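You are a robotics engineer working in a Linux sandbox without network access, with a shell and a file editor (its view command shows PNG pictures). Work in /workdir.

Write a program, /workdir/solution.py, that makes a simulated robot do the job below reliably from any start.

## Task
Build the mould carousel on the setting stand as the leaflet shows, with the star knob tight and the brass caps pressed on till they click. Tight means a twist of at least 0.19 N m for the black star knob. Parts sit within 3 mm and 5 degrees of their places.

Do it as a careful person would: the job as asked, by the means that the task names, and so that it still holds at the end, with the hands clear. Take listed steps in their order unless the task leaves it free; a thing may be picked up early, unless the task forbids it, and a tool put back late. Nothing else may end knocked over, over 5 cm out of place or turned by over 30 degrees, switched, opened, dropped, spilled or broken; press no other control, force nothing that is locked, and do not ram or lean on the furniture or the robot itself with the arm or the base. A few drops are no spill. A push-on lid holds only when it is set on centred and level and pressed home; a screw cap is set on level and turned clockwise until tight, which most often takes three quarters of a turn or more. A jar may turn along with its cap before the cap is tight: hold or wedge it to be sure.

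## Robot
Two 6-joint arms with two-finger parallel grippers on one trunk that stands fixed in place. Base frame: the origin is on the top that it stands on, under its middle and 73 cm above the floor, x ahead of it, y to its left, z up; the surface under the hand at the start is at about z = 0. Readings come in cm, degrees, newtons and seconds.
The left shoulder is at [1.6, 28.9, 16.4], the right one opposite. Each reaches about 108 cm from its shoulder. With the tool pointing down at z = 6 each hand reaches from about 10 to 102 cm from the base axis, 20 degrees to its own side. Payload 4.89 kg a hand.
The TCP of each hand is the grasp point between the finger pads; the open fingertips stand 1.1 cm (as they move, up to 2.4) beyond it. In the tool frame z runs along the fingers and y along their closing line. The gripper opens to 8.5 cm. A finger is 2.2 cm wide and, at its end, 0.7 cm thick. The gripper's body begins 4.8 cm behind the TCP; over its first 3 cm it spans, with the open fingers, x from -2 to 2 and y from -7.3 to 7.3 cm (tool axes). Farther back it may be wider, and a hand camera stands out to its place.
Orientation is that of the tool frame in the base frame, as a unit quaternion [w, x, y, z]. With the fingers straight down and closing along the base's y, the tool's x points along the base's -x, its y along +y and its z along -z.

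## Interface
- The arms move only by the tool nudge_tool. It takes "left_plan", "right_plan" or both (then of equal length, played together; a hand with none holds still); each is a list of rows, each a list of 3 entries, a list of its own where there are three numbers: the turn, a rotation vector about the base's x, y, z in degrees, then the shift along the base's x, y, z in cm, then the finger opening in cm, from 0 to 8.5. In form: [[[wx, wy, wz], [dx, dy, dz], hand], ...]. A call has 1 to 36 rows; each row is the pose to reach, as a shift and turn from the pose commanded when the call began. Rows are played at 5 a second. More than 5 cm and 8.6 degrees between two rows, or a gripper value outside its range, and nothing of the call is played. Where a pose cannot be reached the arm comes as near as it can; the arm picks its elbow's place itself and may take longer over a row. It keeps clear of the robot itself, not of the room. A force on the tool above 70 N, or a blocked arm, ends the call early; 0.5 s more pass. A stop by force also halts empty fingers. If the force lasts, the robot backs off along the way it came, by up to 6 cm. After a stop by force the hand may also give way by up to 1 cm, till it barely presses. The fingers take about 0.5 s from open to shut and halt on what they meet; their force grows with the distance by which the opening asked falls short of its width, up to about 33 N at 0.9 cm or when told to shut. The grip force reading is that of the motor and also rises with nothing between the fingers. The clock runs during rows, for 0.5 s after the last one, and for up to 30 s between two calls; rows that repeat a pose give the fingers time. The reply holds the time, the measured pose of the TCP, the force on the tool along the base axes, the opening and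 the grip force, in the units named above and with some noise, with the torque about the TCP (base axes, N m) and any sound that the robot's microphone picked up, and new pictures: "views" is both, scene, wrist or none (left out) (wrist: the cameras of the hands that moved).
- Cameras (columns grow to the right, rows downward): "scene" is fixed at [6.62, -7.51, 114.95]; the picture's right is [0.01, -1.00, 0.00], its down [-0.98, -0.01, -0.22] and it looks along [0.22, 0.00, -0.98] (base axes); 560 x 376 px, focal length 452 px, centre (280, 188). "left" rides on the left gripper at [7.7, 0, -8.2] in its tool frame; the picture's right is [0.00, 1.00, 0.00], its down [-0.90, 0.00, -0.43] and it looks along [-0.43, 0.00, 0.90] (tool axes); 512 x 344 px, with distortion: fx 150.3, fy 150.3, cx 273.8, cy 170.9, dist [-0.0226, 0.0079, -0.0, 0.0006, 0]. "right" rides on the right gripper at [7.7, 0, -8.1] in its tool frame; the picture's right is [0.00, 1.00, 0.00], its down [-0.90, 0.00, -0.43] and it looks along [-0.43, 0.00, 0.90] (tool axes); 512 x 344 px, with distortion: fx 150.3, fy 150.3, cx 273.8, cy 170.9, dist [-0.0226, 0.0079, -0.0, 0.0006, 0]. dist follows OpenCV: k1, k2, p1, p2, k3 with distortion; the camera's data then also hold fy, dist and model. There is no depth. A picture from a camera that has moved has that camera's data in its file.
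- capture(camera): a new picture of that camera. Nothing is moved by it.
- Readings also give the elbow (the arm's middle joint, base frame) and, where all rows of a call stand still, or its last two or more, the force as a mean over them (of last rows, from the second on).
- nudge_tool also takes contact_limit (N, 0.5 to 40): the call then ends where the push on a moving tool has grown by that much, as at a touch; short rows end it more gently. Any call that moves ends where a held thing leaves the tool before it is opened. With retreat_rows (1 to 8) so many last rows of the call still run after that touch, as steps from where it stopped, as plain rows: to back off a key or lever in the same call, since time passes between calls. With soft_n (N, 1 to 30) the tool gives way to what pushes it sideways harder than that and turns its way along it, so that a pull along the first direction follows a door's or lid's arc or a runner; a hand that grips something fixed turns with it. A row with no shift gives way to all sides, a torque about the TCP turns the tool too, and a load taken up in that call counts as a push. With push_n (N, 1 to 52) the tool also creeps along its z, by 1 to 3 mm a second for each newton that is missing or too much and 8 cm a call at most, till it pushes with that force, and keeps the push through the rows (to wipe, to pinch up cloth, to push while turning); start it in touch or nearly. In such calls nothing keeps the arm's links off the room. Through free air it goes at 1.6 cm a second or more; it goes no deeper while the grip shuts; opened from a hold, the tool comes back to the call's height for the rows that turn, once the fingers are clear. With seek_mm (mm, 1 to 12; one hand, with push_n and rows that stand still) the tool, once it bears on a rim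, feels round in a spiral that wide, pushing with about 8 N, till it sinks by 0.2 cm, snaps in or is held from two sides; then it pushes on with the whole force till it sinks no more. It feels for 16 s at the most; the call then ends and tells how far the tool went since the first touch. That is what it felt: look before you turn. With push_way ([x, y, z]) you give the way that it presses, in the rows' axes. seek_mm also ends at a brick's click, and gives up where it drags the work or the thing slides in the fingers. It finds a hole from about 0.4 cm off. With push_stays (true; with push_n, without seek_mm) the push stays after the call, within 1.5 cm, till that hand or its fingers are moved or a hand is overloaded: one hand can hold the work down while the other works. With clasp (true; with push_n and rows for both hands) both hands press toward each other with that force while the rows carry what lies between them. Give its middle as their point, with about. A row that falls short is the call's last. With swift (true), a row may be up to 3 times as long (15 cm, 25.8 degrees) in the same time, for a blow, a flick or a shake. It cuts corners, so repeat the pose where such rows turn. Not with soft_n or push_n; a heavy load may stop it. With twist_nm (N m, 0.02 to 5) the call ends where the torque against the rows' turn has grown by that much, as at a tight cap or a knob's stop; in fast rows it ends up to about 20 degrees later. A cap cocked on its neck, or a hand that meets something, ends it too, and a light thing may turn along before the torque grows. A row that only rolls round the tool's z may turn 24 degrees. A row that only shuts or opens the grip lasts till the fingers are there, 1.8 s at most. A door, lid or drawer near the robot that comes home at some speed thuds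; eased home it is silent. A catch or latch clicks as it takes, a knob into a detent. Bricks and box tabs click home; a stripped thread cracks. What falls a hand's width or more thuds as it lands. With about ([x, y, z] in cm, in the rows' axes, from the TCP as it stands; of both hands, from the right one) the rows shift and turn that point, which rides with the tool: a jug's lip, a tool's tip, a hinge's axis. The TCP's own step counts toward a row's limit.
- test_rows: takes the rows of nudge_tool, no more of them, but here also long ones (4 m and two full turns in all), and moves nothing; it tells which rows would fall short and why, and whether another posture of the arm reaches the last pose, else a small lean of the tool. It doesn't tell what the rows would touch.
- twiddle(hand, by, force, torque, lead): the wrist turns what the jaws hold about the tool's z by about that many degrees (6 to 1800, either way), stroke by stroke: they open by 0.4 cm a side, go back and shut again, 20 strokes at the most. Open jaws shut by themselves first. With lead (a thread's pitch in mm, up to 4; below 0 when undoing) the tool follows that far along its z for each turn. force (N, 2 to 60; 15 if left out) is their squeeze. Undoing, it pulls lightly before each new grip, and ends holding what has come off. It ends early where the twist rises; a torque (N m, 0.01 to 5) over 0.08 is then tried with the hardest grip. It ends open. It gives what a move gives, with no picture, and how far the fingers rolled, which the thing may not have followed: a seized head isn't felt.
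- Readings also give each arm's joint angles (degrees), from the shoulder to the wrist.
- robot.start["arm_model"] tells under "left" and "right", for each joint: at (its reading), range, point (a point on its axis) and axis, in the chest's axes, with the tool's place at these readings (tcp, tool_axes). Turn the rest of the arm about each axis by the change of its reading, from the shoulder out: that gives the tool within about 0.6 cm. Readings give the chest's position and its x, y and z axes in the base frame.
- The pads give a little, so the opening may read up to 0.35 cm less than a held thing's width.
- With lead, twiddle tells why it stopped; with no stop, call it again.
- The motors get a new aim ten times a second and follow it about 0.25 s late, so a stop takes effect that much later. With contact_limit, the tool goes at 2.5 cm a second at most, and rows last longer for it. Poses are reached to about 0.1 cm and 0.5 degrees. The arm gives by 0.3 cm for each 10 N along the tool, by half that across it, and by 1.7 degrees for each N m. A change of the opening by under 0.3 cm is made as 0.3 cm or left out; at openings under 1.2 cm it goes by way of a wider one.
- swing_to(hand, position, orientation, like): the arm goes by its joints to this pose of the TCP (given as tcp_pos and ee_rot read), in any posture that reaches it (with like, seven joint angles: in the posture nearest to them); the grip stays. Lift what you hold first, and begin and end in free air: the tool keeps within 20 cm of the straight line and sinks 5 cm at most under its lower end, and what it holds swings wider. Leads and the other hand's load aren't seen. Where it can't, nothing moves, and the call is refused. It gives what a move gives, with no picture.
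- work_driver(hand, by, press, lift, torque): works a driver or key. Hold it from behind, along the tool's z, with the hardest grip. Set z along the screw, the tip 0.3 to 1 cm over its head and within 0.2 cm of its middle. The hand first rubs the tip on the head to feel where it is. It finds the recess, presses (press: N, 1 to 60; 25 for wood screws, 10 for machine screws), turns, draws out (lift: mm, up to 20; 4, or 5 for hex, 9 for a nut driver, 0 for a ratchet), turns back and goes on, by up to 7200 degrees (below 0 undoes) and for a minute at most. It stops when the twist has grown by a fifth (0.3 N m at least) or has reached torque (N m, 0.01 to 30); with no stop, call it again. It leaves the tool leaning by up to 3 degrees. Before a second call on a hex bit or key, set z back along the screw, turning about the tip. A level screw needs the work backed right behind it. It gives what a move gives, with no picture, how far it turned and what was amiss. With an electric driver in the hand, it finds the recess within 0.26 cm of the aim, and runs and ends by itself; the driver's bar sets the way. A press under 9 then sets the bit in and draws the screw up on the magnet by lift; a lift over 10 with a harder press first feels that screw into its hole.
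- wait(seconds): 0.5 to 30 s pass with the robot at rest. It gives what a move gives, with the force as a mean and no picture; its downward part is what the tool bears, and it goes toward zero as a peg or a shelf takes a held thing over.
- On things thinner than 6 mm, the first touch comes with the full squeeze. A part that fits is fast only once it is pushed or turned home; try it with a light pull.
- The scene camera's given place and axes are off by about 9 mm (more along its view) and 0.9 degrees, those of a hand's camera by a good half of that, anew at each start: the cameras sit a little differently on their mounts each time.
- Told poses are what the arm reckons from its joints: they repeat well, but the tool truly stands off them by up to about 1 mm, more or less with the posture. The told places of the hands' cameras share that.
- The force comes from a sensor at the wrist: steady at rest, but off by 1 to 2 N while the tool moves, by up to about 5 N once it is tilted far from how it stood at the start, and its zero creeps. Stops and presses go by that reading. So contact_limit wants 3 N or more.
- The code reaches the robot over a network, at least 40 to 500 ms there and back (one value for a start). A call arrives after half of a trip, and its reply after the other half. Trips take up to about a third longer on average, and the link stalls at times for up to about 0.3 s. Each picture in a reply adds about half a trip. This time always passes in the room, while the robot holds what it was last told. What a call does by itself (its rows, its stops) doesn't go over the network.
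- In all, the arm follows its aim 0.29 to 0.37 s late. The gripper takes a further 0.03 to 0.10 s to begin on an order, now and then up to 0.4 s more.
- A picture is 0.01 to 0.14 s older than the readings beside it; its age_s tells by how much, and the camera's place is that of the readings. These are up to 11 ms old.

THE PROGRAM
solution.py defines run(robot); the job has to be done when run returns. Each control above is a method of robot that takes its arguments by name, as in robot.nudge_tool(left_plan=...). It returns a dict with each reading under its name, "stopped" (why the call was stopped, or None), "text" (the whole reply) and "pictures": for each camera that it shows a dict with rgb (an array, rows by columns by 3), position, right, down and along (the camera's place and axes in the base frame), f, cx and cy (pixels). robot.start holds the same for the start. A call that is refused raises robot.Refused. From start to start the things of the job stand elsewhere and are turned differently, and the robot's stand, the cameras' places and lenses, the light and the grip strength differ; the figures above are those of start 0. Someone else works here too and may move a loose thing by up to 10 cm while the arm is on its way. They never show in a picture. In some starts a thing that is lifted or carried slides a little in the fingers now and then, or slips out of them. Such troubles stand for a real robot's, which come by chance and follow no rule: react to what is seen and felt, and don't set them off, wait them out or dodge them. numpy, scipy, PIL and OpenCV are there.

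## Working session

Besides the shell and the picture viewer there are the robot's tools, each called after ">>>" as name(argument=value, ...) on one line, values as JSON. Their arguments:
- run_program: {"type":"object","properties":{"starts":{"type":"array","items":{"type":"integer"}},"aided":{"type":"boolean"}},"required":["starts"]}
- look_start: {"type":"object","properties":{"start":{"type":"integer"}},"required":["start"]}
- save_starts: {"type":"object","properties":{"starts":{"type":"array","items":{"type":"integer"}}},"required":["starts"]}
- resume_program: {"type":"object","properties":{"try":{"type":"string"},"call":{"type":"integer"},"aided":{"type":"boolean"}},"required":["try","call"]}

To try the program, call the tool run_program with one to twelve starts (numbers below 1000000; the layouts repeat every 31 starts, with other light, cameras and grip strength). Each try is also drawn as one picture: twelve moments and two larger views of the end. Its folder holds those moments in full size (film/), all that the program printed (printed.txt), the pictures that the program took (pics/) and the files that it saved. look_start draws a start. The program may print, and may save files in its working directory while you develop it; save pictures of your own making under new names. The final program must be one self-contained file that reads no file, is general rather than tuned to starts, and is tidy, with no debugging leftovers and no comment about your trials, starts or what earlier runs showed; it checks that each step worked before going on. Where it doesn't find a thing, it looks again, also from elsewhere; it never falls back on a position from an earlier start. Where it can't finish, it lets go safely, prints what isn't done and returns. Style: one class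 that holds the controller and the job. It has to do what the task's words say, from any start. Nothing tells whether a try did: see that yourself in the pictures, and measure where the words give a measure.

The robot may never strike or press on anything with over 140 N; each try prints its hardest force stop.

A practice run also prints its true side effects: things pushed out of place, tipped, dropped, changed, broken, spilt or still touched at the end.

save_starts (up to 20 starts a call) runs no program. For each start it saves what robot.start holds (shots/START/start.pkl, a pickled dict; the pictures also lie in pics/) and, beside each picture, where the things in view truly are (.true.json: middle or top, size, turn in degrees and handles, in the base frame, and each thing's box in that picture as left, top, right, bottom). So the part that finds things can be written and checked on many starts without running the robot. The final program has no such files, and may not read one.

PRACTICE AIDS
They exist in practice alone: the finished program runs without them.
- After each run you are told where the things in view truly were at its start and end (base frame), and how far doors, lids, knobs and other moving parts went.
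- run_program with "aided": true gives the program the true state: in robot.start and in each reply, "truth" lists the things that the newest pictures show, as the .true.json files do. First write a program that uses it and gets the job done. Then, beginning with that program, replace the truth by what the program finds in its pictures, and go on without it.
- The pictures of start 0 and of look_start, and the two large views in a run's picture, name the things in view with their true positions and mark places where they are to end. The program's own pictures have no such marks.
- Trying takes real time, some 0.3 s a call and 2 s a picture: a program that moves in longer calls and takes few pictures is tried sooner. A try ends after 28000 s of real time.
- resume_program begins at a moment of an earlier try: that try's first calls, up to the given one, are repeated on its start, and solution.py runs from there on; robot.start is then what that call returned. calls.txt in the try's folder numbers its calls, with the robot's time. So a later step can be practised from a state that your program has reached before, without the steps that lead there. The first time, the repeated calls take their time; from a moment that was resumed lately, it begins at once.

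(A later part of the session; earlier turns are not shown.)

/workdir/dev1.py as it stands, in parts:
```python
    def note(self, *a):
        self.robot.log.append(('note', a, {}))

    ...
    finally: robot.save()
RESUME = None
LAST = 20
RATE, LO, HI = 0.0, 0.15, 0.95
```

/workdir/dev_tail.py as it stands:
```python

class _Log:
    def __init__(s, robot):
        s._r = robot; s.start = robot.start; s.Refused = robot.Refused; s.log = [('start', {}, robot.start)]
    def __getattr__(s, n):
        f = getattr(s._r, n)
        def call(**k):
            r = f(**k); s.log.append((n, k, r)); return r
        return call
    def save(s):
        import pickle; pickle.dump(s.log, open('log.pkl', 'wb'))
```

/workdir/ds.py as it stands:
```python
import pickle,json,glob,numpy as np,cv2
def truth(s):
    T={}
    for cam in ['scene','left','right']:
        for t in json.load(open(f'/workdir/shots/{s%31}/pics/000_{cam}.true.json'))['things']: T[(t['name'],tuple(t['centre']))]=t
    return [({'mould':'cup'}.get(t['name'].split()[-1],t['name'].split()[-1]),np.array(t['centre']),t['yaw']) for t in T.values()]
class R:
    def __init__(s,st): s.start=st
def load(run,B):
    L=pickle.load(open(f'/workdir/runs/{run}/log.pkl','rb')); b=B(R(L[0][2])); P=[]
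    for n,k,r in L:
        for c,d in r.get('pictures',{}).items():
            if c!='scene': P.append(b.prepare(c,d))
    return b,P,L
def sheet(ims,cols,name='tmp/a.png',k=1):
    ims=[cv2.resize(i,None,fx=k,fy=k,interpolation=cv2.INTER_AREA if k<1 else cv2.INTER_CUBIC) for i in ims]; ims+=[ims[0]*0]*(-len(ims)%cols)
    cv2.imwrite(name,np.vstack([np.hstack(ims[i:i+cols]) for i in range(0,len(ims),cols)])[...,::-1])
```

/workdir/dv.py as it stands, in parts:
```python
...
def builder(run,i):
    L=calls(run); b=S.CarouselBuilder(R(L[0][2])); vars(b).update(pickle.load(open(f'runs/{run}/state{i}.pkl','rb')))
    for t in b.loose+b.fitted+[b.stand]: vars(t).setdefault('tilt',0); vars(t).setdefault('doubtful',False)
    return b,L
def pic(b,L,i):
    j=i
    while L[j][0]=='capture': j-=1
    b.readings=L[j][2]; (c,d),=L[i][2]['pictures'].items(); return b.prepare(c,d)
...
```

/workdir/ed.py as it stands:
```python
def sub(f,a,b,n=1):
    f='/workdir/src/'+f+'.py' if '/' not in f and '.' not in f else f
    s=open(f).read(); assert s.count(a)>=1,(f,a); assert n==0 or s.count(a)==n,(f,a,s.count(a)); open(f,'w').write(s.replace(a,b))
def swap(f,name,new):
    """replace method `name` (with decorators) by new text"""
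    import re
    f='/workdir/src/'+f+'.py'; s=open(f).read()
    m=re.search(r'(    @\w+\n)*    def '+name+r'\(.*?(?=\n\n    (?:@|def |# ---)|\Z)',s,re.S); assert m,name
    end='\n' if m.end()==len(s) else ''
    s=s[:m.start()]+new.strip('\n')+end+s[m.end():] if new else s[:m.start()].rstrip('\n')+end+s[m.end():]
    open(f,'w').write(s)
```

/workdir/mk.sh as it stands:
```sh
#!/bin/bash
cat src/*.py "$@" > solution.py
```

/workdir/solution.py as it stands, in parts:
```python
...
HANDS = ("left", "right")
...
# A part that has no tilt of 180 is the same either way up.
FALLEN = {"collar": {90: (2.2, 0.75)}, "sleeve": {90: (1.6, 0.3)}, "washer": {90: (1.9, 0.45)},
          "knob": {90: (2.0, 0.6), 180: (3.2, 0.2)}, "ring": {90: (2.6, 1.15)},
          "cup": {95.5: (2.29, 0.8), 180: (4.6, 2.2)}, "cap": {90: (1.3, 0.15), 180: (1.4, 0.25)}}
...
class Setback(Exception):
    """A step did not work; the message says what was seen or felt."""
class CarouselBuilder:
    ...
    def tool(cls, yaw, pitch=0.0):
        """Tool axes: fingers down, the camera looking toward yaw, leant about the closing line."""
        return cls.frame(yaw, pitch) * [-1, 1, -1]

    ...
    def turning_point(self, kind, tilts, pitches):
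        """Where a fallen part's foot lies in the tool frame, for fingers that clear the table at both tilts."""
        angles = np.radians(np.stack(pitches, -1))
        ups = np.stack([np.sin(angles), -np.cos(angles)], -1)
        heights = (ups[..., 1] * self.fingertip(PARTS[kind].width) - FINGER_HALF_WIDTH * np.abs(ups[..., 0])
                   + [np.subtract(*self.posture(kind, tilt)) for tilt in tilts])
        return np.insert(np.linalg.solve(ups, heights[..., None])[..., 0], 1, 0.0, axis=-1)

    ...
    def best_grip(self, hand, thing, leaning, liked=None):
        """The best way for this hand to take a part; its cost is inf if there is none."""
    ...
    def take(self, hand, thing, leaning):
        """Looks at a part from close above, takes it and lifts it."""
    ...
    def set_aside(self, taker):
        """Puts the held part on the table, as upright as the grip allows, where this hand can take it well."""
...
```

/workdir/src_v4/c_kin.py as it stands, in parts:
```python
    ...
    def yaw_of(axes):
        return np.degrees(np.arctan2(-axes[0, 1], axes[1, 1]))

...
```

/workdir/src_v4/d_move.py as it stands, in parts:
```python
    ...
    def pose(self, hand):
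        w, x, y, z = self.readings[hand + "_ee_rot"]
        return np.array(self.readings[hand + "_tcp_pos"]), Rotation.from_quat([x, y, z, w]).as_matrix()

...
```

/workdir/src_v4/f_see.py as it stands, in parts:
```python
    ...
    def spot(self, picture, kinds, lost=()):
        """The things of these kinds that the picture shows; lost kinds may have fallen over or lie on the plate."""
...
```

```bash
cd /workdir && python3 sm.py 038 | grep -v PRINT | cut -c1-220; cat sm.py; cat lg.py; cat dv.py
```

```text
038_start122 step 20 calls 547 seeks 2 slips 
  step1: #76 plate moved;
038_start123 step 20 calls 583 seeks 3 slips 
  step10: #363 DROP;
038_start124 step 20 calls 580 seeks 2 slips 
  step13: #396 fingers did not close on cup; #398 cup moved;
038_start125 step 20 calls 704 seeks 2 slips cup#496:0.5 
  step2: #128 sleeve moved;
  step8: #330 DROP;
  step9: #377 DROP;
  step17: #552 DROP;
  step18: #604 cap moved;
038_start126 step 20 calls 550 seeks 4 slips 
038_start127 step 20 calls 544 seeks 1 slips 
038_start128 step 20 calls 548 seeks 3 slips 
038_start129 step 20 calls 563 seeks 1 slips 
038_start130 step 20 calls 820 seeks 7 slips 
  step1: #91 knob moved; #111 DROP;
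  step15: #475 DROP;***
  step18: #695 DROP;
  step19: #788 DROP;
038_start131 step 20 calls 556 seeks 1 slips 
  step0: #46 collar moved; #53 no loose collar;
038_start132 step 20 calls 600 seeks 3 slips 
  step8: #288 ring moved;
038_start152 step 20 calls 576 seeks 3 slips 
  step5: #249 ring moved;
  step14: #448 cup moved;
# compact summary of runs: sm.py RUN...
import pickle,sys,glob,numpy as np
for run in sorted(sum((glob.glob(f'runs/{a}*') for a in sys.argv[1:]),[])):
    try: L=pickle.load(open(run+'/log.pkl','rb'))
    except Exception as e: print(run,e); continue
    c=0; out=[]; last=None; seeks=0; slips=[]; prev=None; line=None
    def add(s):
        global prev,line
        key=s.split(' ',1)[1]
        if line!=(last and last[0]): out.append(f'\n  step{last and last[0]}:'); line=last and last[0]; prev=None
        out.append('*' if key==prev else ' '+s+';'); prev=key
    for n,k,r in L:
        if n=='step': last=k
        elif n=='note':
            if k[0]=='SETBACK' and k[1]!='staged drop': add(f'#{c} '+('DROP' if 'left the' in k[1] or 'come up' in k[1] else k[1][:70].replace('the ','').replace(' is not where it was seen',' moved').replace(' is to be seen','')))
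            if k[0]=='STAGED': add(f'#{c} STAGED {k[1]} r{np.hypot(*k[2][:2]):.0f} z{k[2][2]:.0f}')
            if k[0]=='shove': add(f'#{c} shove {k[2][0]:.0f},{k[2][1]:.0f},{k[2][2]:.0f}') if np.isfinite(k[3]) else 0
            if k[0]=='seek': seeks+=1
            if k[0]=='slip' and k[2]>.25: slips.append(f'{k[1]}#{c}:{k[2]:.1f}')
        elif n!='start':
            c+=1
            if 'leant' in r.get('text',''): add(f"#{c} LEANT")
            if 'out of reach' in r.get('text',''): add(f"#{c} SHORT")
    print(run[5:],'step',last and last[0],'calls',c,'seeks',seeks,'slips',*slips,''.join(out))
    p=open(run+'/printed.txt').read().strip()
    if p and 'Setback' not in p: print('   PRINT',p[-300:].replace('\n',' / '))
import pickle,sys,numpy as np,re
np.set_printoptions(precision=2,suppress=True,linewidth=200)
L=pickle.load(open(f'runs/{sys.argv[1]}/log.pkl','rb')); mode=sys.argv[2] if len(sys.argv)>2 else 'n'
lo,hi=(map(int,sys.argv[3].split(':')) if len(sys.argv)>3 else (0,9999)); c=0
for n,k,r in L:
    if n not in('note','step','start'): c+=1
    if not lo<=c<=hi: continue
    if n in('note','step'): print(' ',n[0],*[round(float(x),2) if isinstance(x,(float,np.floating)) else x for x in k])
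    elif n not in('start','capture'):
        h='left' if 'left_plan' in k or k.get('hand')=='left' else 'right'
        opt={a:v for a,v in k.items() if not a.endswith('plan') and a not in('views','hand')}
        txt=' '.join(l for l in r['text'].split('\n') if not re.match(r'(hardest|left_|right_|time|chest|(left|right) joints allow)',l))
        if mode=='a' or (mode=='o' and (opt or r['stopped'])) or (r['stopped'] and not opt):
            print(c,f"{r['time']:.0f}s",h[0],n[:4],len(k.get(h+'_plan',[])),opt,np.array(r[h+'_tcp_pos']),np.array(r[h+'_ft_force']).round(1),np.array(r[h+'_torque']),r[h+'_gripper_width'],re.sub(r"stopped in row|\(\w+ hand\)|; the commanded.*|by as much as was asked|the \w+ tool went since the first|, or is held from two sides","",txt)[:200])
# helpers: builder with state from a run, pictures by call number
from ds import *
import solution as S
from types import SimpleNamespace as NS
np.set_printoptions(precision=2,suppress=True,linewidth=200)
def calls(run): return [x for x in pickle.load(open(f'runs/{run}/log.pkl','rb')) if x[0] not in('note','step')]
def builder(run,i):
    L=calls(run); b=S.CarouselBuilder(R(L[0][2])); vars(b).update(pickle.load(open(f'runs/{run}/state{i}.pkl','rb')))
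    for t in b.loose+b.fitted+[b.stand]: vars(t).setdefault('tilt',0); vars(t).setdefault('doubtful',False)
    return b,L
def pic(b,L,i):
    j=i
    while L[j][0]=='capture': j-=1
    b.readings=L[j][2]; (c,d),=L[i][2]['pictures'].items(); return b.prepare(c,d)
def crop(b,p,point,s,size=260,gamma=.7,pts=()):
    c=b.project(p,np.array(point,float)); M=np.array([[2*s/size,0,c[0]-s],[0,2*s/size,c[1]-s]])
    im=cv2.warpAffine((255*(p.rgb/255.)**gamma).astype(np.uint8),M,(size,size),flags=cv2.INTER_CUBIC|cv2.WARP_INVERSE_MAP)
    for u in pts: cv2.circle(im,tuple(((u-c+s)*size/2/s).astype(int).tolist()),1,(255,0,255))
    return im
def tests(self,picture,thing):
    kind, part, place, axes = thing.kind, S.PARTS[thing.kind], thing.place, self.frame(thing.yaw, thing.tilt)
    edges = self.trace(picture, kind, place, axes)
    pixels, normals = edges.pixels[edges.silhouette], edges.normals[edges.silhouette]
    if not len(pixels): return 'unseen'
    colour = self.coloured(picture, kind)
    band = max(2.8, 0.3 * picture.focal[0] / np.linalg.norm(place - self.camera_pose(picture)[0]))
    face, around = self.project(picture, self.face(thing)), pixels + band * normals
    bright = picture.tone.mean(2)
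    shade = np.log(np.median(self.sample(bright, pixels - 1.5 * normals)) / np.median(self.sample(bright, pixels + 2 * band * normals)))
    middle = self.project(picture, place + part.height * S.UP + 0.1 * self.heading(S.FIFTHS))
    hole = np.log(np.median(self.sample(bright, face)) / self.sample(bright, middle).mean())
    d=dict(share=edges.share,face=self.sample(colour, face).mean(),inner=self.sample(colour, pixels - 1.5 * normals).mean(),table=self.sample(picture.table, around).mean(),carr=self.sample(colour, around).mean(),edge=np.median(self.edge_strength(picture, pixels, normals)),shade=shade,hole=hole,g=np.median(self.sample(picture.green,face)),b=np.median(self.sample(picture.blue,face)),lev=np.median(self.sample(picture.rgb[...,1],face)))
    if kind=='knob' and not thing.tilt: d['lobed']=self.match(picture, kind, place, axes, S.TOP_EDGE) - self.match(picture, kind, place, self.frame(thing.yaw + 30), S.TOP_EDGE)
    return ' '.join(f'{k}={v:.2f}' for k,v in d.items())
def show(b,p,t,s=45):
    e=b.trace(p,t.kind,t.place,b.frame(t.yaw,t.tilt)); return crop(b,p,t.place+S.UP*.5,s,pts=e.pixels[::2])
```

View /workdir/runs/038_start130/film.png

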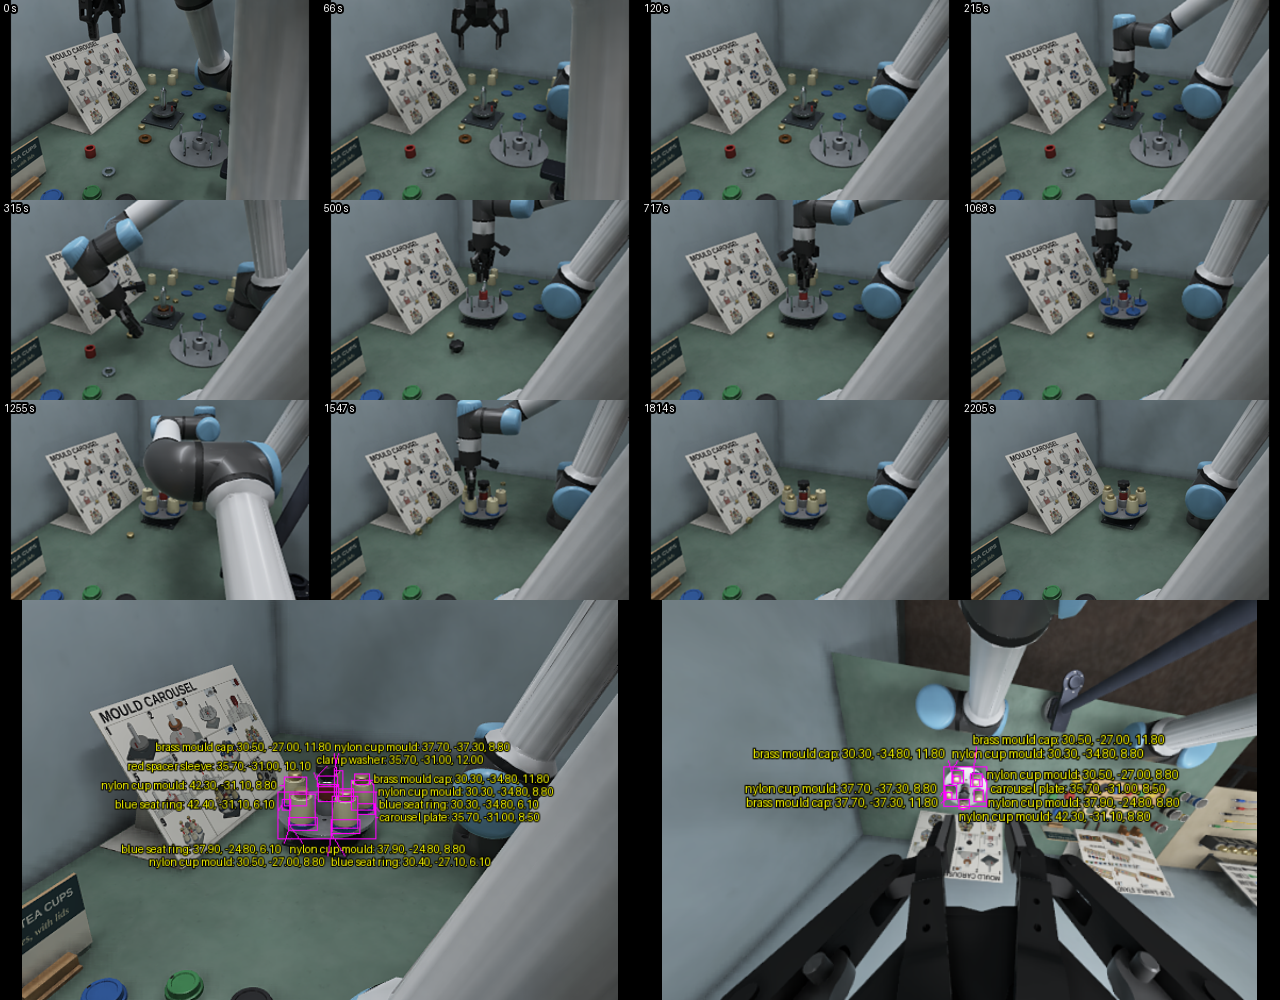

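```bash
cd /workdir && python3 lg.py 038_start130 n 465:700 | cut -c1-170 | head -90
```

```text
  n down [-0.03  0.02 -0.  ]
  n seen cup left
  s 15 ('cap', 0) 469
475 1303s l nudg 4 {} [ 40.89 -14.79   7.24] [-0.4  0.4  0.4] [-0.06 -0.04 -0.04] 1.29  4 : the held thing left the tool
  n SETBACK the cap did not come up with the hand
  n examined cap [ 41.79 -13.94   0.  ] -0.0 0 3 3 [2.11 1.44 1.75]
493 1347s l nudg 13 {} [ 47.37 -24.32  17.24] [-0.5  0.6  0.7] [-0.09 -0.04 -0.04] 1.29 heard: thud  9 : the held thing left the tool
  n SETBACK stopped in row 9 (left hand): the held thing left the tool; the commanded pose is now the measured one
  n examined cap [ 52.11 -11.54   1.3 ] 166.33 90 3 3 [1.28 1.86 1.09]
511 1397s r nudg 4 {} [ 45.09 -53.27   7.3 ] [ 0.2 -0.6 -1.3] [0.09 0.04 0.  ] 1.31  4 : the held thing left the tool
  n SETBACK the cap did not come up with the hand
  n examined cap [ 40.06 -66.11   1.4 ] -0.0 180 3 3 [2.33 1.86 3.05]
528 1439s r nudg 13 {} [ 48.59 -36.99  13.09] [ 0.4 -0.6 -1.2] [0.12 0.06 0.01] 1.31  6 : the held thing left the tool
  n SETBACK stopped in row 6 (right hand): the held thing left the tool; the commanded pose is now the measured one
  n examined cap [ 53.19 -19.46   1.3 ] 161.13 90 3 3 [1.18 1.9  1.13]
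  n slip cap 0.07 [0.11 0.   2.73] -0.0
  n aim [0.02 0.02 5.  ] 0.82
  n down [0.02 0.01 0.13]
  n press [ 42.53 -31.05  10.71] True
  n centre -0.08
  n centre -0.09
  n centre 0.01
  n seen cap right
  s 16 ('cap', 1) 558
  n slip cap -0.08 [0.09 0.   2.67] -0.09
  n aim [-0.04  0.08  5.  ] -1.36
  n down [ 0.01 -0.06  0.15]
  n press [ 37.95 -24.69  10.8 ] True
  n centre 0.04
  n seen cap right
  s 17 ('cap', 2) 577
  n examined cap [ 43.85 -50.92   1.3 ] 80.86 90 3 3 [1.35 2.15 1.18]
  n examined cap [ 41.   -11.75   1.4 ] -0.0 180 3 3 [2.06 1.69 2.84]
  n examined cap [37.68 -8.94  1.3 ] 120.22 90 3 3 [1.25 1.88 1.07]
  n examined cap [34.95 -2.71  0.  ] -0.0 0 3 3 [2.18 1.37 1.76]
  n slip cap -0.06 [-0.03  0.    2.66] -0.0
  n aim [ 0.03 -0.02  5.  ] -1.67
  n down [-0.01 -0.03  0.17]
  n press [ 30.36 -26.99  10.73] True
  n centre 0.17
  n centre 0.13
  n centre -0.03
  n seen cap left
  s 18 ('cap', 3) 670
  n examined cap [ 41.2  -50.93   0.  ] -0.0 0 3 3 [2.35 1.61 2.  ]
695 1878s r nudg 4 {} [ 41.15 -50.95   7.36] [ 0.6 -0.6 -1.3] [ 0.11  0.1  -0.01] 1.29  4 : the held thing left the tool
  n SETBACK the cap did not come up with the hand
```

```bash
cd /workdir && cat > dev7.py <<'EOF'

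class Edge(Dev):
    staging = False
    def grips(self, thing, leaning):
        if not self.staging:
            yield from super().grips(thing, leaning); return
        yaws = np.arange(0, 360, 15.0); p = np.full(len(yaws), -30.0)
        yield (self.tool(yaws, p), thing.place, self.turning_point(thing.kind, (0, 90), (p, p + 90)), yaws, 0 * p, 90, p + 90)
    def fetch(self, kind, pin):
        if kind in ('collar', 'washer', 'ring') and (kind, pin) not in self.staged:
            self.staged.append((kind, pin)); self.staging = True
            try:
                ways = [(self.best_grip(h, t, True).cost, h, t) for t in self.loose if t.kind == kind for h in HANDS]
                _, hand, thing = min(ways, key=lambda w: w[0])
                self.take(hand, thing, True)
            finally:
                self.staging = False
            self.set_aside(hand)
            self.note('STAGED', kind, thing.place - self.stand.place)
            self.last_seen = thing.place
            self.loose = [t for t in self.loose if t is not thing]
            raise Setback('staged drop')
        super().fetch(kind, pin)
Edge.staged = []
Dev = Edge
EOF
./mk.sh dev1.py dev7.py dev_tail.py && sed -i 's/^RESUME = None/RESUME = ("038_start126",0)/; s/^LAST = 20/LAST = 7/' solution.py && python3 -m py_compile solution.py && python3 lg.py 038_start126 n | grep ' s ' | head -8; head -5 runs/038_start126/calls.txt
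```

```text
  s 0 ('collar', None) 37
  s 1 ('plate', None) 56
  s 2 ('sleeve', None) 132
  s 3 ('washer', None) 149
  s 4 ('knob', None) 166
  s 5 ('ring', 0) 240
  s 6 ('ring', 1) 257
  s 7 ('ring', 2) 272
1 4.4 s nudge_tool
2 7.9 s nudge_tool
3 8.1 s capture
4 13.8 s nudge_tool
5 14.1 s capture
```

>>> resume_program(try="038_start126", call=37)

```text
start 126: the program ran to its end; ended at 956 s after 337 calls; force stops 0; side effects: none; picture: runs/039_start126/film.png
truly, at the start (base frame, cm): bronze thrust collar middle [43.6, -10.8, 0.5], turned 162.0 degrees; carousel plate middle [31.9, 25.3, 3.5], turned -101.0 degrees; red spacer sleeve middle [46.4, 31.4, 1.5], turned 105.0 degrees; clamp washer middle [46.5, 6.2, 0.4], turned -175.0 degrees; blue seat ring middle [44.1, -41.4, 0.5], turned -154.0 degrees; nylon cup mould middle [24.4, 7.9, 2.3], turned 116.0 degrees; blue seat ring middle [32.9, -17.2, 0.5], turned -21.0 degrees; nylon cup mould middle [29.2, -40.9, 2.3], turned -136.0 degrees; blue seat ring middle [15.2, -27.7, 0.5], turned -17.0 degrees; nylon cup mould middle [48.4, -30.9, 2.3], turned 114.0 degrees; blue seat ring middle [23.4, -9.4, 0.5], turned 159.0 degrees; nylon cup mould middle [40.9, -29.0, 2.3], turned -89.0 degrees; blue seat ring middle [31.0, -25.6, 0.5], turned -179.0 degrees; nylon cup mould middle [29.7, -32.7, 2.3], turned -178.0 degrees; brass mould cap middle [25.9, 0.7, 0.7], turned -74.0 degrees; brass mould cap middle [53.6, -39.6, 0.7], turned 127.0 degrees
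truly, at the end (base frame, cm): carousel plate middle [35.7, -1.0, 8.5], turned -161.0 degrees; red spacer sleeve middle [35.7, -1.0, 10.1], turned 52.0 degrees; clamp washer middle [35.7, -1.0, 12.0], turned 172.0 degrees; blue seat ring middle [44.1, -41.4, 0.5], turned -154.0 degrees; nylon cup mould middle [24.4, 7.9, 2.3], turned 116.0 degrees; blue seat ring middle [42.3, -0.9, 6.1], turned -5.0 degrees; nylon cup mould middle [29.2, -40.9, 2.3], turned -136.0 degrees; blue seat ring middle [15.2, -27.7, 0.5], turned -17.0 degrees; nylon cup mould middle [48.4, -30.9, 2.3], turned 114.0 degrees; blue seat ring middle [20.4, -11.7, 2.5], turned 55.0 degrees; nylon cup mould middle [40.9, -29.0, 2.3], turned -89.0 degrees; blue seat ring middle [37.8, -7.3, 6.1], turned -149.0 degrees; nylon cup mould middle [29.7, -32.7, 2.3], turned -178.0 degrees; brass mould cap middle [17.1, -2.7, 0.7], turned 155.0 degrees; brass mould cap middle [53.6, -39.6, 0.7], turned 127.0 degrees; brass mould cap middle [22.9, -20.6, 0.7], turned 172.0 degrees
The carousel is built: the knob is tight and all five caps are pressed on.
```

```bash
cd /workdir && python3 lg.py 039_start126 n | grep -v 'stroke\|twist\|slip\|aim\|down\|seen' | cut -c1-170
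```

```text
  s 0 ('collar', None) 0
  n STAGED collar [  5.34 -16.91   2.2 ]
  n SETBACK staged drop
  n examined collar [ 41.03 -17.76   2.2 ] 59.68 90 3 3 [0.93 2.  ]
  n examined collar [ 41.03 -17.8    0.  ] -0.0 0 3 3 [2.01 1.  ]
  s 1 ('plate', None) 61
  s 2 ('sleeve', None) 133
  s 3 ('washer', None) 150
156 496s l nudg 4 {} [43.23 15.52  5.73] [-0.3  1.  -0.6] [-0.16 -0.11 -0.15] 2.31  3 : the held thing left the tool
  n SETBACK the washer did not come up with the hand
  n examined washer [28.44 41.26  0.  ] -0.0 0 0 3 [1.07 0.91]
  n examined washer [44.43 15.27  0.  ] -0.0 0 3 3 [2.62 1.25]
  s 4 ('knob', None) 190
  n seek [-0.01 -0.03  0.54]
  n tight 1560 12.94 [35.7  -1.05 12.34]
  s 5 ('ring', 0) 269
  n STAGED ring [-15.64 -10.85   2.6 ]
  n SETBACK staged drop
  n examined cap [ 41.03 -17.66   0.  ] -0.0 0 3 3 [2.2  1.52 1.85]
  n examined ring [ 20.9  -11.96   2.6 ] 141.85 90 3 3 [0.71 1.86]
  s 6 ('ring', 1) 315
  n SETBACK the fingers did not close on the ring
  s 7 ('ring', 2) 336
```

View /workdir/runs/039_start126/film.png

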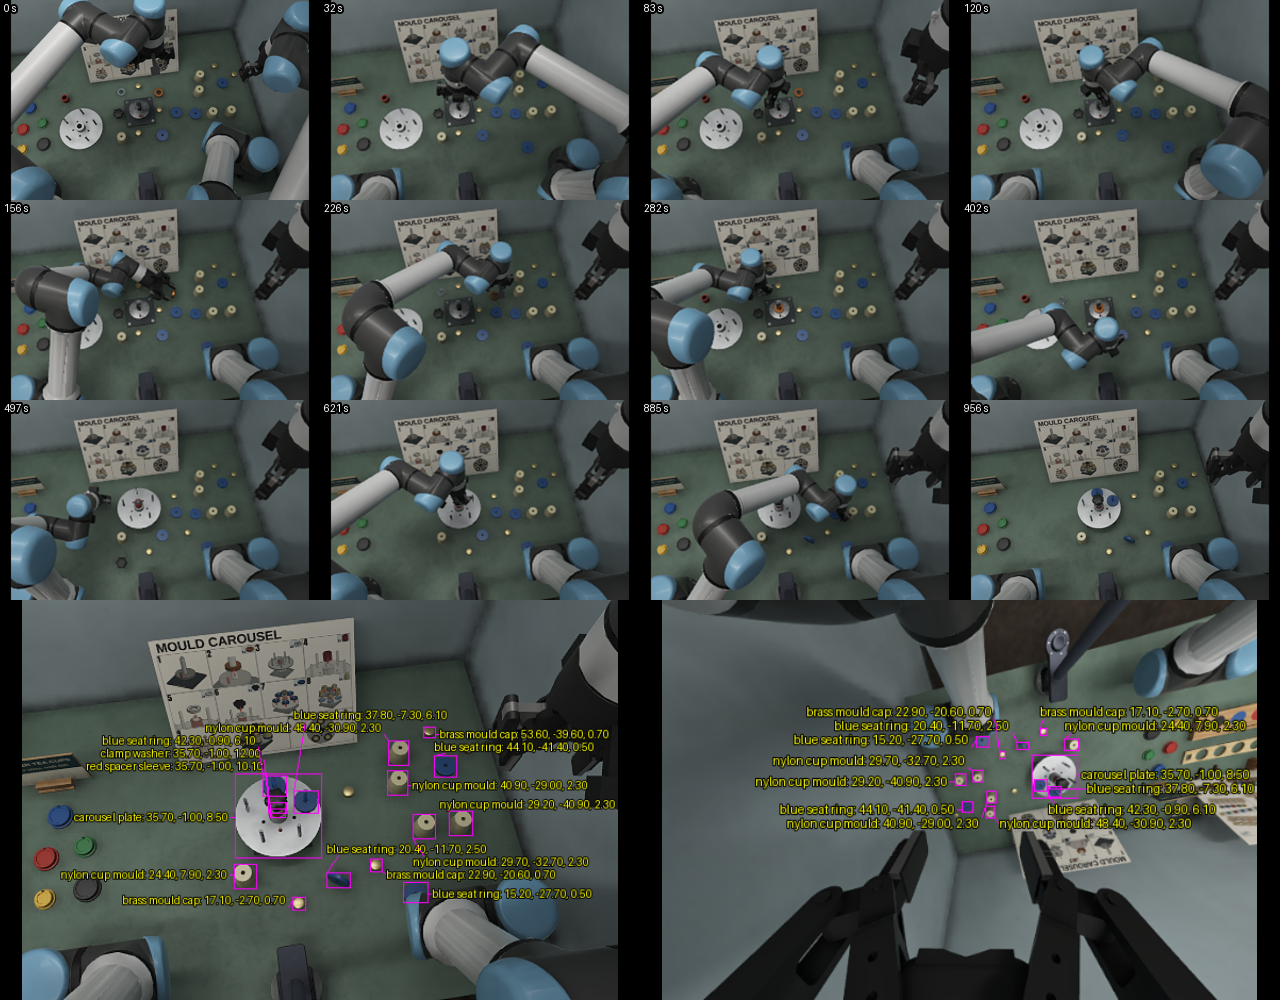

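```bash
cd /workdir && tail -3 runs/039_start126/calls.txt && head -3 runs/039_start126/calls.txt && ./mk.sh dev1.py dev_tail.py && sed -i 's/^RESUME = None/RESUME = ("039_start126",7)/; s/^LAST = 20/LAST = 10/' solution.py
```

```text
372 951.1 s nudge_tool
373 951.4 s capture
374 956.2 s nudge_tool
1 4.4 s nudge_tool
2 7.9 s nudge_tool
3 8.1 s capture
```

>>> resume_program(try="039_start126", call=373)

```text
start 126: the program ran to its end; ended at 1179 s after 96 calls; force stops 0; side effects: none; picture: runs/040_start126/film.png
truly, at the start (base frame, cm): bronze thrust collar middle [43.6, -10.8, 0.5], turned 162.0 degrees; carousel plate middle [31.9, 25.3, 3.5], turned -101.0 degrees; red spacer sleeve middle [46.4, 31.4, 1.5], turned 105.0 degrees; clamp washer middle [46.5, 6.2, 0.4], turned -175.0 degrees; blue seat ring middle [44.1, -41.4, 0.5], turned -154.0 degrees; nylon cup mould middle [24.4, 7.9, 2.3], turned 116.0 degrees; blue seat ring middle [32.9, -17.2, 0.5], turned -21.0 degrees; nylon cup mould middle [29.2, -40.9, 2.3], turned -136.0 degrees; blue seat ring middle [15.2, -27.7, 0.5], turned -17.0 degrees; nylon cup mould middle [48.4, -30.9, 2.3], turned 114.0 degrees; blue seat ring middle [23.4, -9.4, 0.5], turned 159.0 degrees; nylon cup mould middle [40.9, -29.0, 2.3], turned -89.0 degrees; blue seat ring middle [31.0, -25.6, 0.5], turned -179.0 degrees; nylon cup mould middle [29.7, -32.7, 2.3], turned -178.0 degrees; brass mould cap middle [25.9, 0.7, 0.7], turned -74.0 degrees; brass mould cap middle [53.6, -39.6, 0.7], turned 127.0 degrees
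truly, at the end (base frame, cm): carousel plate middle [35.7, -1.0, 8.5], turned -161.0 degrees; red spacer sleeve middle [35.7, -1.0, 10.1], turned 53.0 degrees; clamp washer middle [35.7, -1.0, 12.0], turned 173.0 degrees; blue seat ring middle [30.3, 2.8, 6.1], turned -131.0 degrees; nylon cup mould middle [24.4, 7.9, 2.3], turned 116.0 degrees; blue seat ring middle [42.4, -0.9, 6.1], turned -4.0 degrees; nylon cup mould middle [29.2, -40.9, 2.3], turned -136.0 degrees; blue seat ring middle [30.5, -5.0, 6.1], turned 76.0 degrees; nylon cup mould middle [48.4, -30.9, 2.3], turned 114.0 degrees; blue seat ring middle [37.6, 5.3, 6.1], turned 29.0 degrees; nylon cup mould middle [40.9, -29.0, 2.3], turned -89.0 degrees; blue seat ring middle [37.9, -7.2, 6.1], turned -149.0 degrees; nylon cup mould middle [29.7, -32.7, 2.3], turned -178.0 degrees; brass mould cap middle [17.1, -2.7, 0.7], turned 155.0 degrees; brass mould cap middle [53.6, -39.6, 0.7], turned 127.0 degrees; brass mould cap middle [22.9, -20.6, 0.7], turned 172.0 degrees
The carousel is built: the knob is tight and all five caps are pressed on.
```

```bash
cd /workdir && python3 lg.py 040_start126 n | grep -v 'stroke\|twist\|aim\|seen' | cut -c1-170; python3 lg.py 039_start126 a 315:336 | cut -c1-200
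```

```text
  s 7 ('ring', 2) 0
  n examined ring [ 20.03 -11.78   0.  ] -0.0 0 3 3 [1.68 0.76]
  n slip ring -0.04 [0.02 0.   2.24] 0.06
  n down [-0.07  0.04 -0.02]
  s 8 ('ring', 3) 35
  n slip ring -0.09 [0.03 0.   2.26] 0.01
  n down [ 0.    0.08 -0.  ]
  s 9 ('ring', 4) 64
  n slip ring -0.19 [0.06 0.   2.21] 0.04
  n down [-0.11 -0.03  6.19]
  n seek [-0.13 -0.08  0.72] gently
  n down [-0.13 -0.07  0.01]
  s 10 ('cup', 0) 95
  n seen ring left
  s 6 ('ring', 1) 315
316 910s l nudg 13 {} [ 20.89 -11.4    9.3 ] [ 0.4  0.  -0.2] [-0.07 -0.01 -0.03] 6.8 
318 915s l nudg 20 {'contact_limit': 5} [ 20.9  -11.49   5.09] [-0.3  0.5 -0.3] [-0.13 -0.09  0.02] 6.8 
319 917s l nudg 2 {} [ 20.9 -11.5   5.1] [0.1 0.6 0.2] [-0.12 -0.02 -0.02] 3.91 
320 918s l nudg 2 {} [ 20.91 -11.5    5.1 ] [ 0.4  0.7 -0.1] [-0.13  0.   -0.04] 6.8 
321 920s l nudg 3 {} [ 20.9  -11.47   9.4 ] [ 0.3  0.3 -0.6] [-0.12 -0.03 -0.05] 6.8 
  n SETBACK the fingers did not close on the ring
322 924s l nudg 10 {} [ 32.96 -17.14   6.4 ] [0.  0.1 0.6] [-0.01  0.01 -0.01] 6.8 
324 929s l nudg 20 {'contact_limit': 5} [ 33.03 -17.17   2.28] [ 0.1 -0.3  0.6] [0.04 0.   0.  ] 6.8 
325 930s l nudg 2 {} [ 33.02 -17.17   2.3 ] [0.3 0.  0.7] [ 0.01  0.07 -0.02] 5.13 
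327 932s l nudg 4 {} [ 33.   -17.14   6.46] [ 0.2  0.  -0.7] [ 0.02  0.02 -0.03] 5.13 
328 937s l nudg 16 {} [42.34 -0.96 16.85] [ 0.6 -0.3 -0.5] [ 0.05  0.08 -0.01] 5.13 
329 938s l nudg 3 {} [42.35 -0.97 16.84] [ 0.5 -0.2 -0.5] [ 0.04  0.06 -0.01] 5.13 
  n slip ring -0.08 [0.08 0.   2.3 ] 0.06
  n aim [ 0.05 -0.05  5.  ] 1.43
331 940s l nudg 2 {} [42.42 -0.88 15.11] [0.5 0.4 0.3] [-0.05  0.06  0.  ] 5.13 
332 941s l nudg 2 {} [42.4  -0.9  15.09] [ 0.3 -0.5  0.4] [ 0.08  0.03 -0.01] 5.13 
333 948s l nudg 28 {'contact_limit': 5} [42.39 -0.97  7.9 ] [ 0.3 -0.3  2.9] [-0.02  0.05  0.  ] 5.13 
  n down [ 0.   -0.05  0.  ]
334 949s l nudg 2 {} [42.38 -0.96  7.8 ] [ 0.1 -0.1  0.5] [0.02 0.01 0.  ] 6.43 
335 951s l nudg 5 {} [42.37 -0.95 16.72] [ 0.4 -0.2 -0.4] [ 0.04  0.06 -0.04] 6.43 
  n seen ring left
  s 7 ('ring', 2) 336
```

```bash
cd /workdir && cat > tmp/q.py <<'EOF'
import sys; sys.path.insert(0,'/workdir')
from dv import *
for i in (6,7):
    b,L=builder('039_start126',i)
    for t in b.loose:
        if t.kind=='ring': print(i,{k:v for k,v in vars(t).items() if k not in('picture',)})
for i in (316,318,319):
    r=L[i][2]; b.readings=r; tcp,ax=b.pose('left'); print(i,tcp,ax[:,2],b.yaw_of(ax))
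b,L=builder('039_start126',6)
p=pic(b,L,317); t=[t for t in b.loose if t.kind=='ring' and t.tilt][0]
print(t.place,t.yaw); g=b.best_grip('left',t,True); print(g)
s=b.spot(p,['ring']); print([(x.place,x.yaw,x.tilt) for x in s])
p2=pic(b,L,323)
cv2.imwrite('tmp/a.png',np.hstack([p.rgb,p2.rgb])[...,::-1])
EOF
python3 tmp/q.py
```

```text
6 {'kind': 'ring', 'place': array([ 32.99, -17.15,   0.  ]), 'yaw': np.float64(-0.0), 'tilt': 0, 'distance': np.float64(15.69139954805706), 'votes': 26, 'doubtful': False}
6 {'kind': 'ring', 'place': array([ 15.28, -27.68,   0.  ]), 'yaw': np.float64(-0.0), 'tilt': 0, 'distance': np.float64(20.807193722511297), 'votes': 11, 'doubtful': False}
6 {'kind': 'ring', 'place': array([ 44.18, -41.31,   0.  ]), 'yaw': np.float64(-0.0), 'tilt': 0, 'distance': np.float64(36.129154170817586), 'votes': 7, 'doubtful': False}
6 {'kind': 'ring', 'votes': 4, 'tilt': 90, 'distance': 20.0, 'doubtful': False, 'place': array([ 20.9 , -11.96,   2.6 ]), 'yaw': np.float64(141.846721875)}
7 {'kind': 'ring', 'place': array([ 15.28, -27.68,   0.  ]), 'yaw': np.float64(-0.0), 'tilt': 0, 'distance': np.float64(20.807193722511297), 'votes': 13, 'doubtful': False}
7 {'kind': 'ring', 'place': array([ 44.18, -41.31,   0.  ]), 'yaw': np.float64(-0.0), 'tilt': 0, 'distance': np.float64(36.129154170817586), 'votes': 7, 'doubtful': False}
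7 {'kind': 'ring', 'votes': 6, 'tilt': 90, 'distance': np.float64(14.653821340987411), 'doubtful': False, 'place': array([ 20.82, -11.93,   2.6 ]), 'yaw': np.float64(145.657534375)}
316 [ 20.89 -11.4    9.3 ] [ 0.   -0.5  -0.87] -90.05751183061388
318 [ 20.9  -11.49   5.09] [ 0.   -0.5  -0.87] -90.05751183061388
319 [ 20.9 -11.5   5.1] [ 0.   -0.5  -0.87] -90.05751183061388
[ 20.9  -11.96   2.6 ] 141.846721875
namespace(cost=np.float64(0.04251153414747348), tcp=array([ 22.16, -12.94,   3.14]), axes=array([[-0.39,  0.62, -0.68],
       [ 0.31,  0.79,  0.54],
       [ 0.87,  0.  , -0.5 ]]), offset=array([0.78, 0.  , 2.43]), yaw=np.float64(321.84672187499996), tilt=np.int64(0), pitch=np.int64(-30))
[(array([ 32.99, -17.07,   0.  ]), np.float64(-0.0), 0), (array([ 20.91, -11.97,   2.6 ]), np.float64(142.520471875), 90)]
```

```bash
cd /workdir && python3 - <<'EOF'
import sys; sys.path.insert(0,'/workdir')
from ed import *
sub('a_head','"collar": {90: (2.2, 0.75)}','"collar": {90: (2.2, 0.6)}')
sub('a_head','"washer": {90: (1.9, 0.45)}','"washer": {90: (1.9, 0.3)}')
sub('a_head','"ring": {90: (2.6, 1.15)}','"ring": {90: (2.6, 1.0)}')
EOF
./mk.sh dev1.py dev_tail.py && sed -i 's/^RATE, LO, HI = .*/RATE, LO, HI = 0.3, 0.1, 0.9/' solution.py && python3 -m py_compile solution.py && grep -n '^RESUME\|^LAST\|^RATE' solution.py
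```

```text
1890:RESUME = None
1891:LAST = 20
1892:RATE, LO, HI = 0.3, 0.1, 0.9
```

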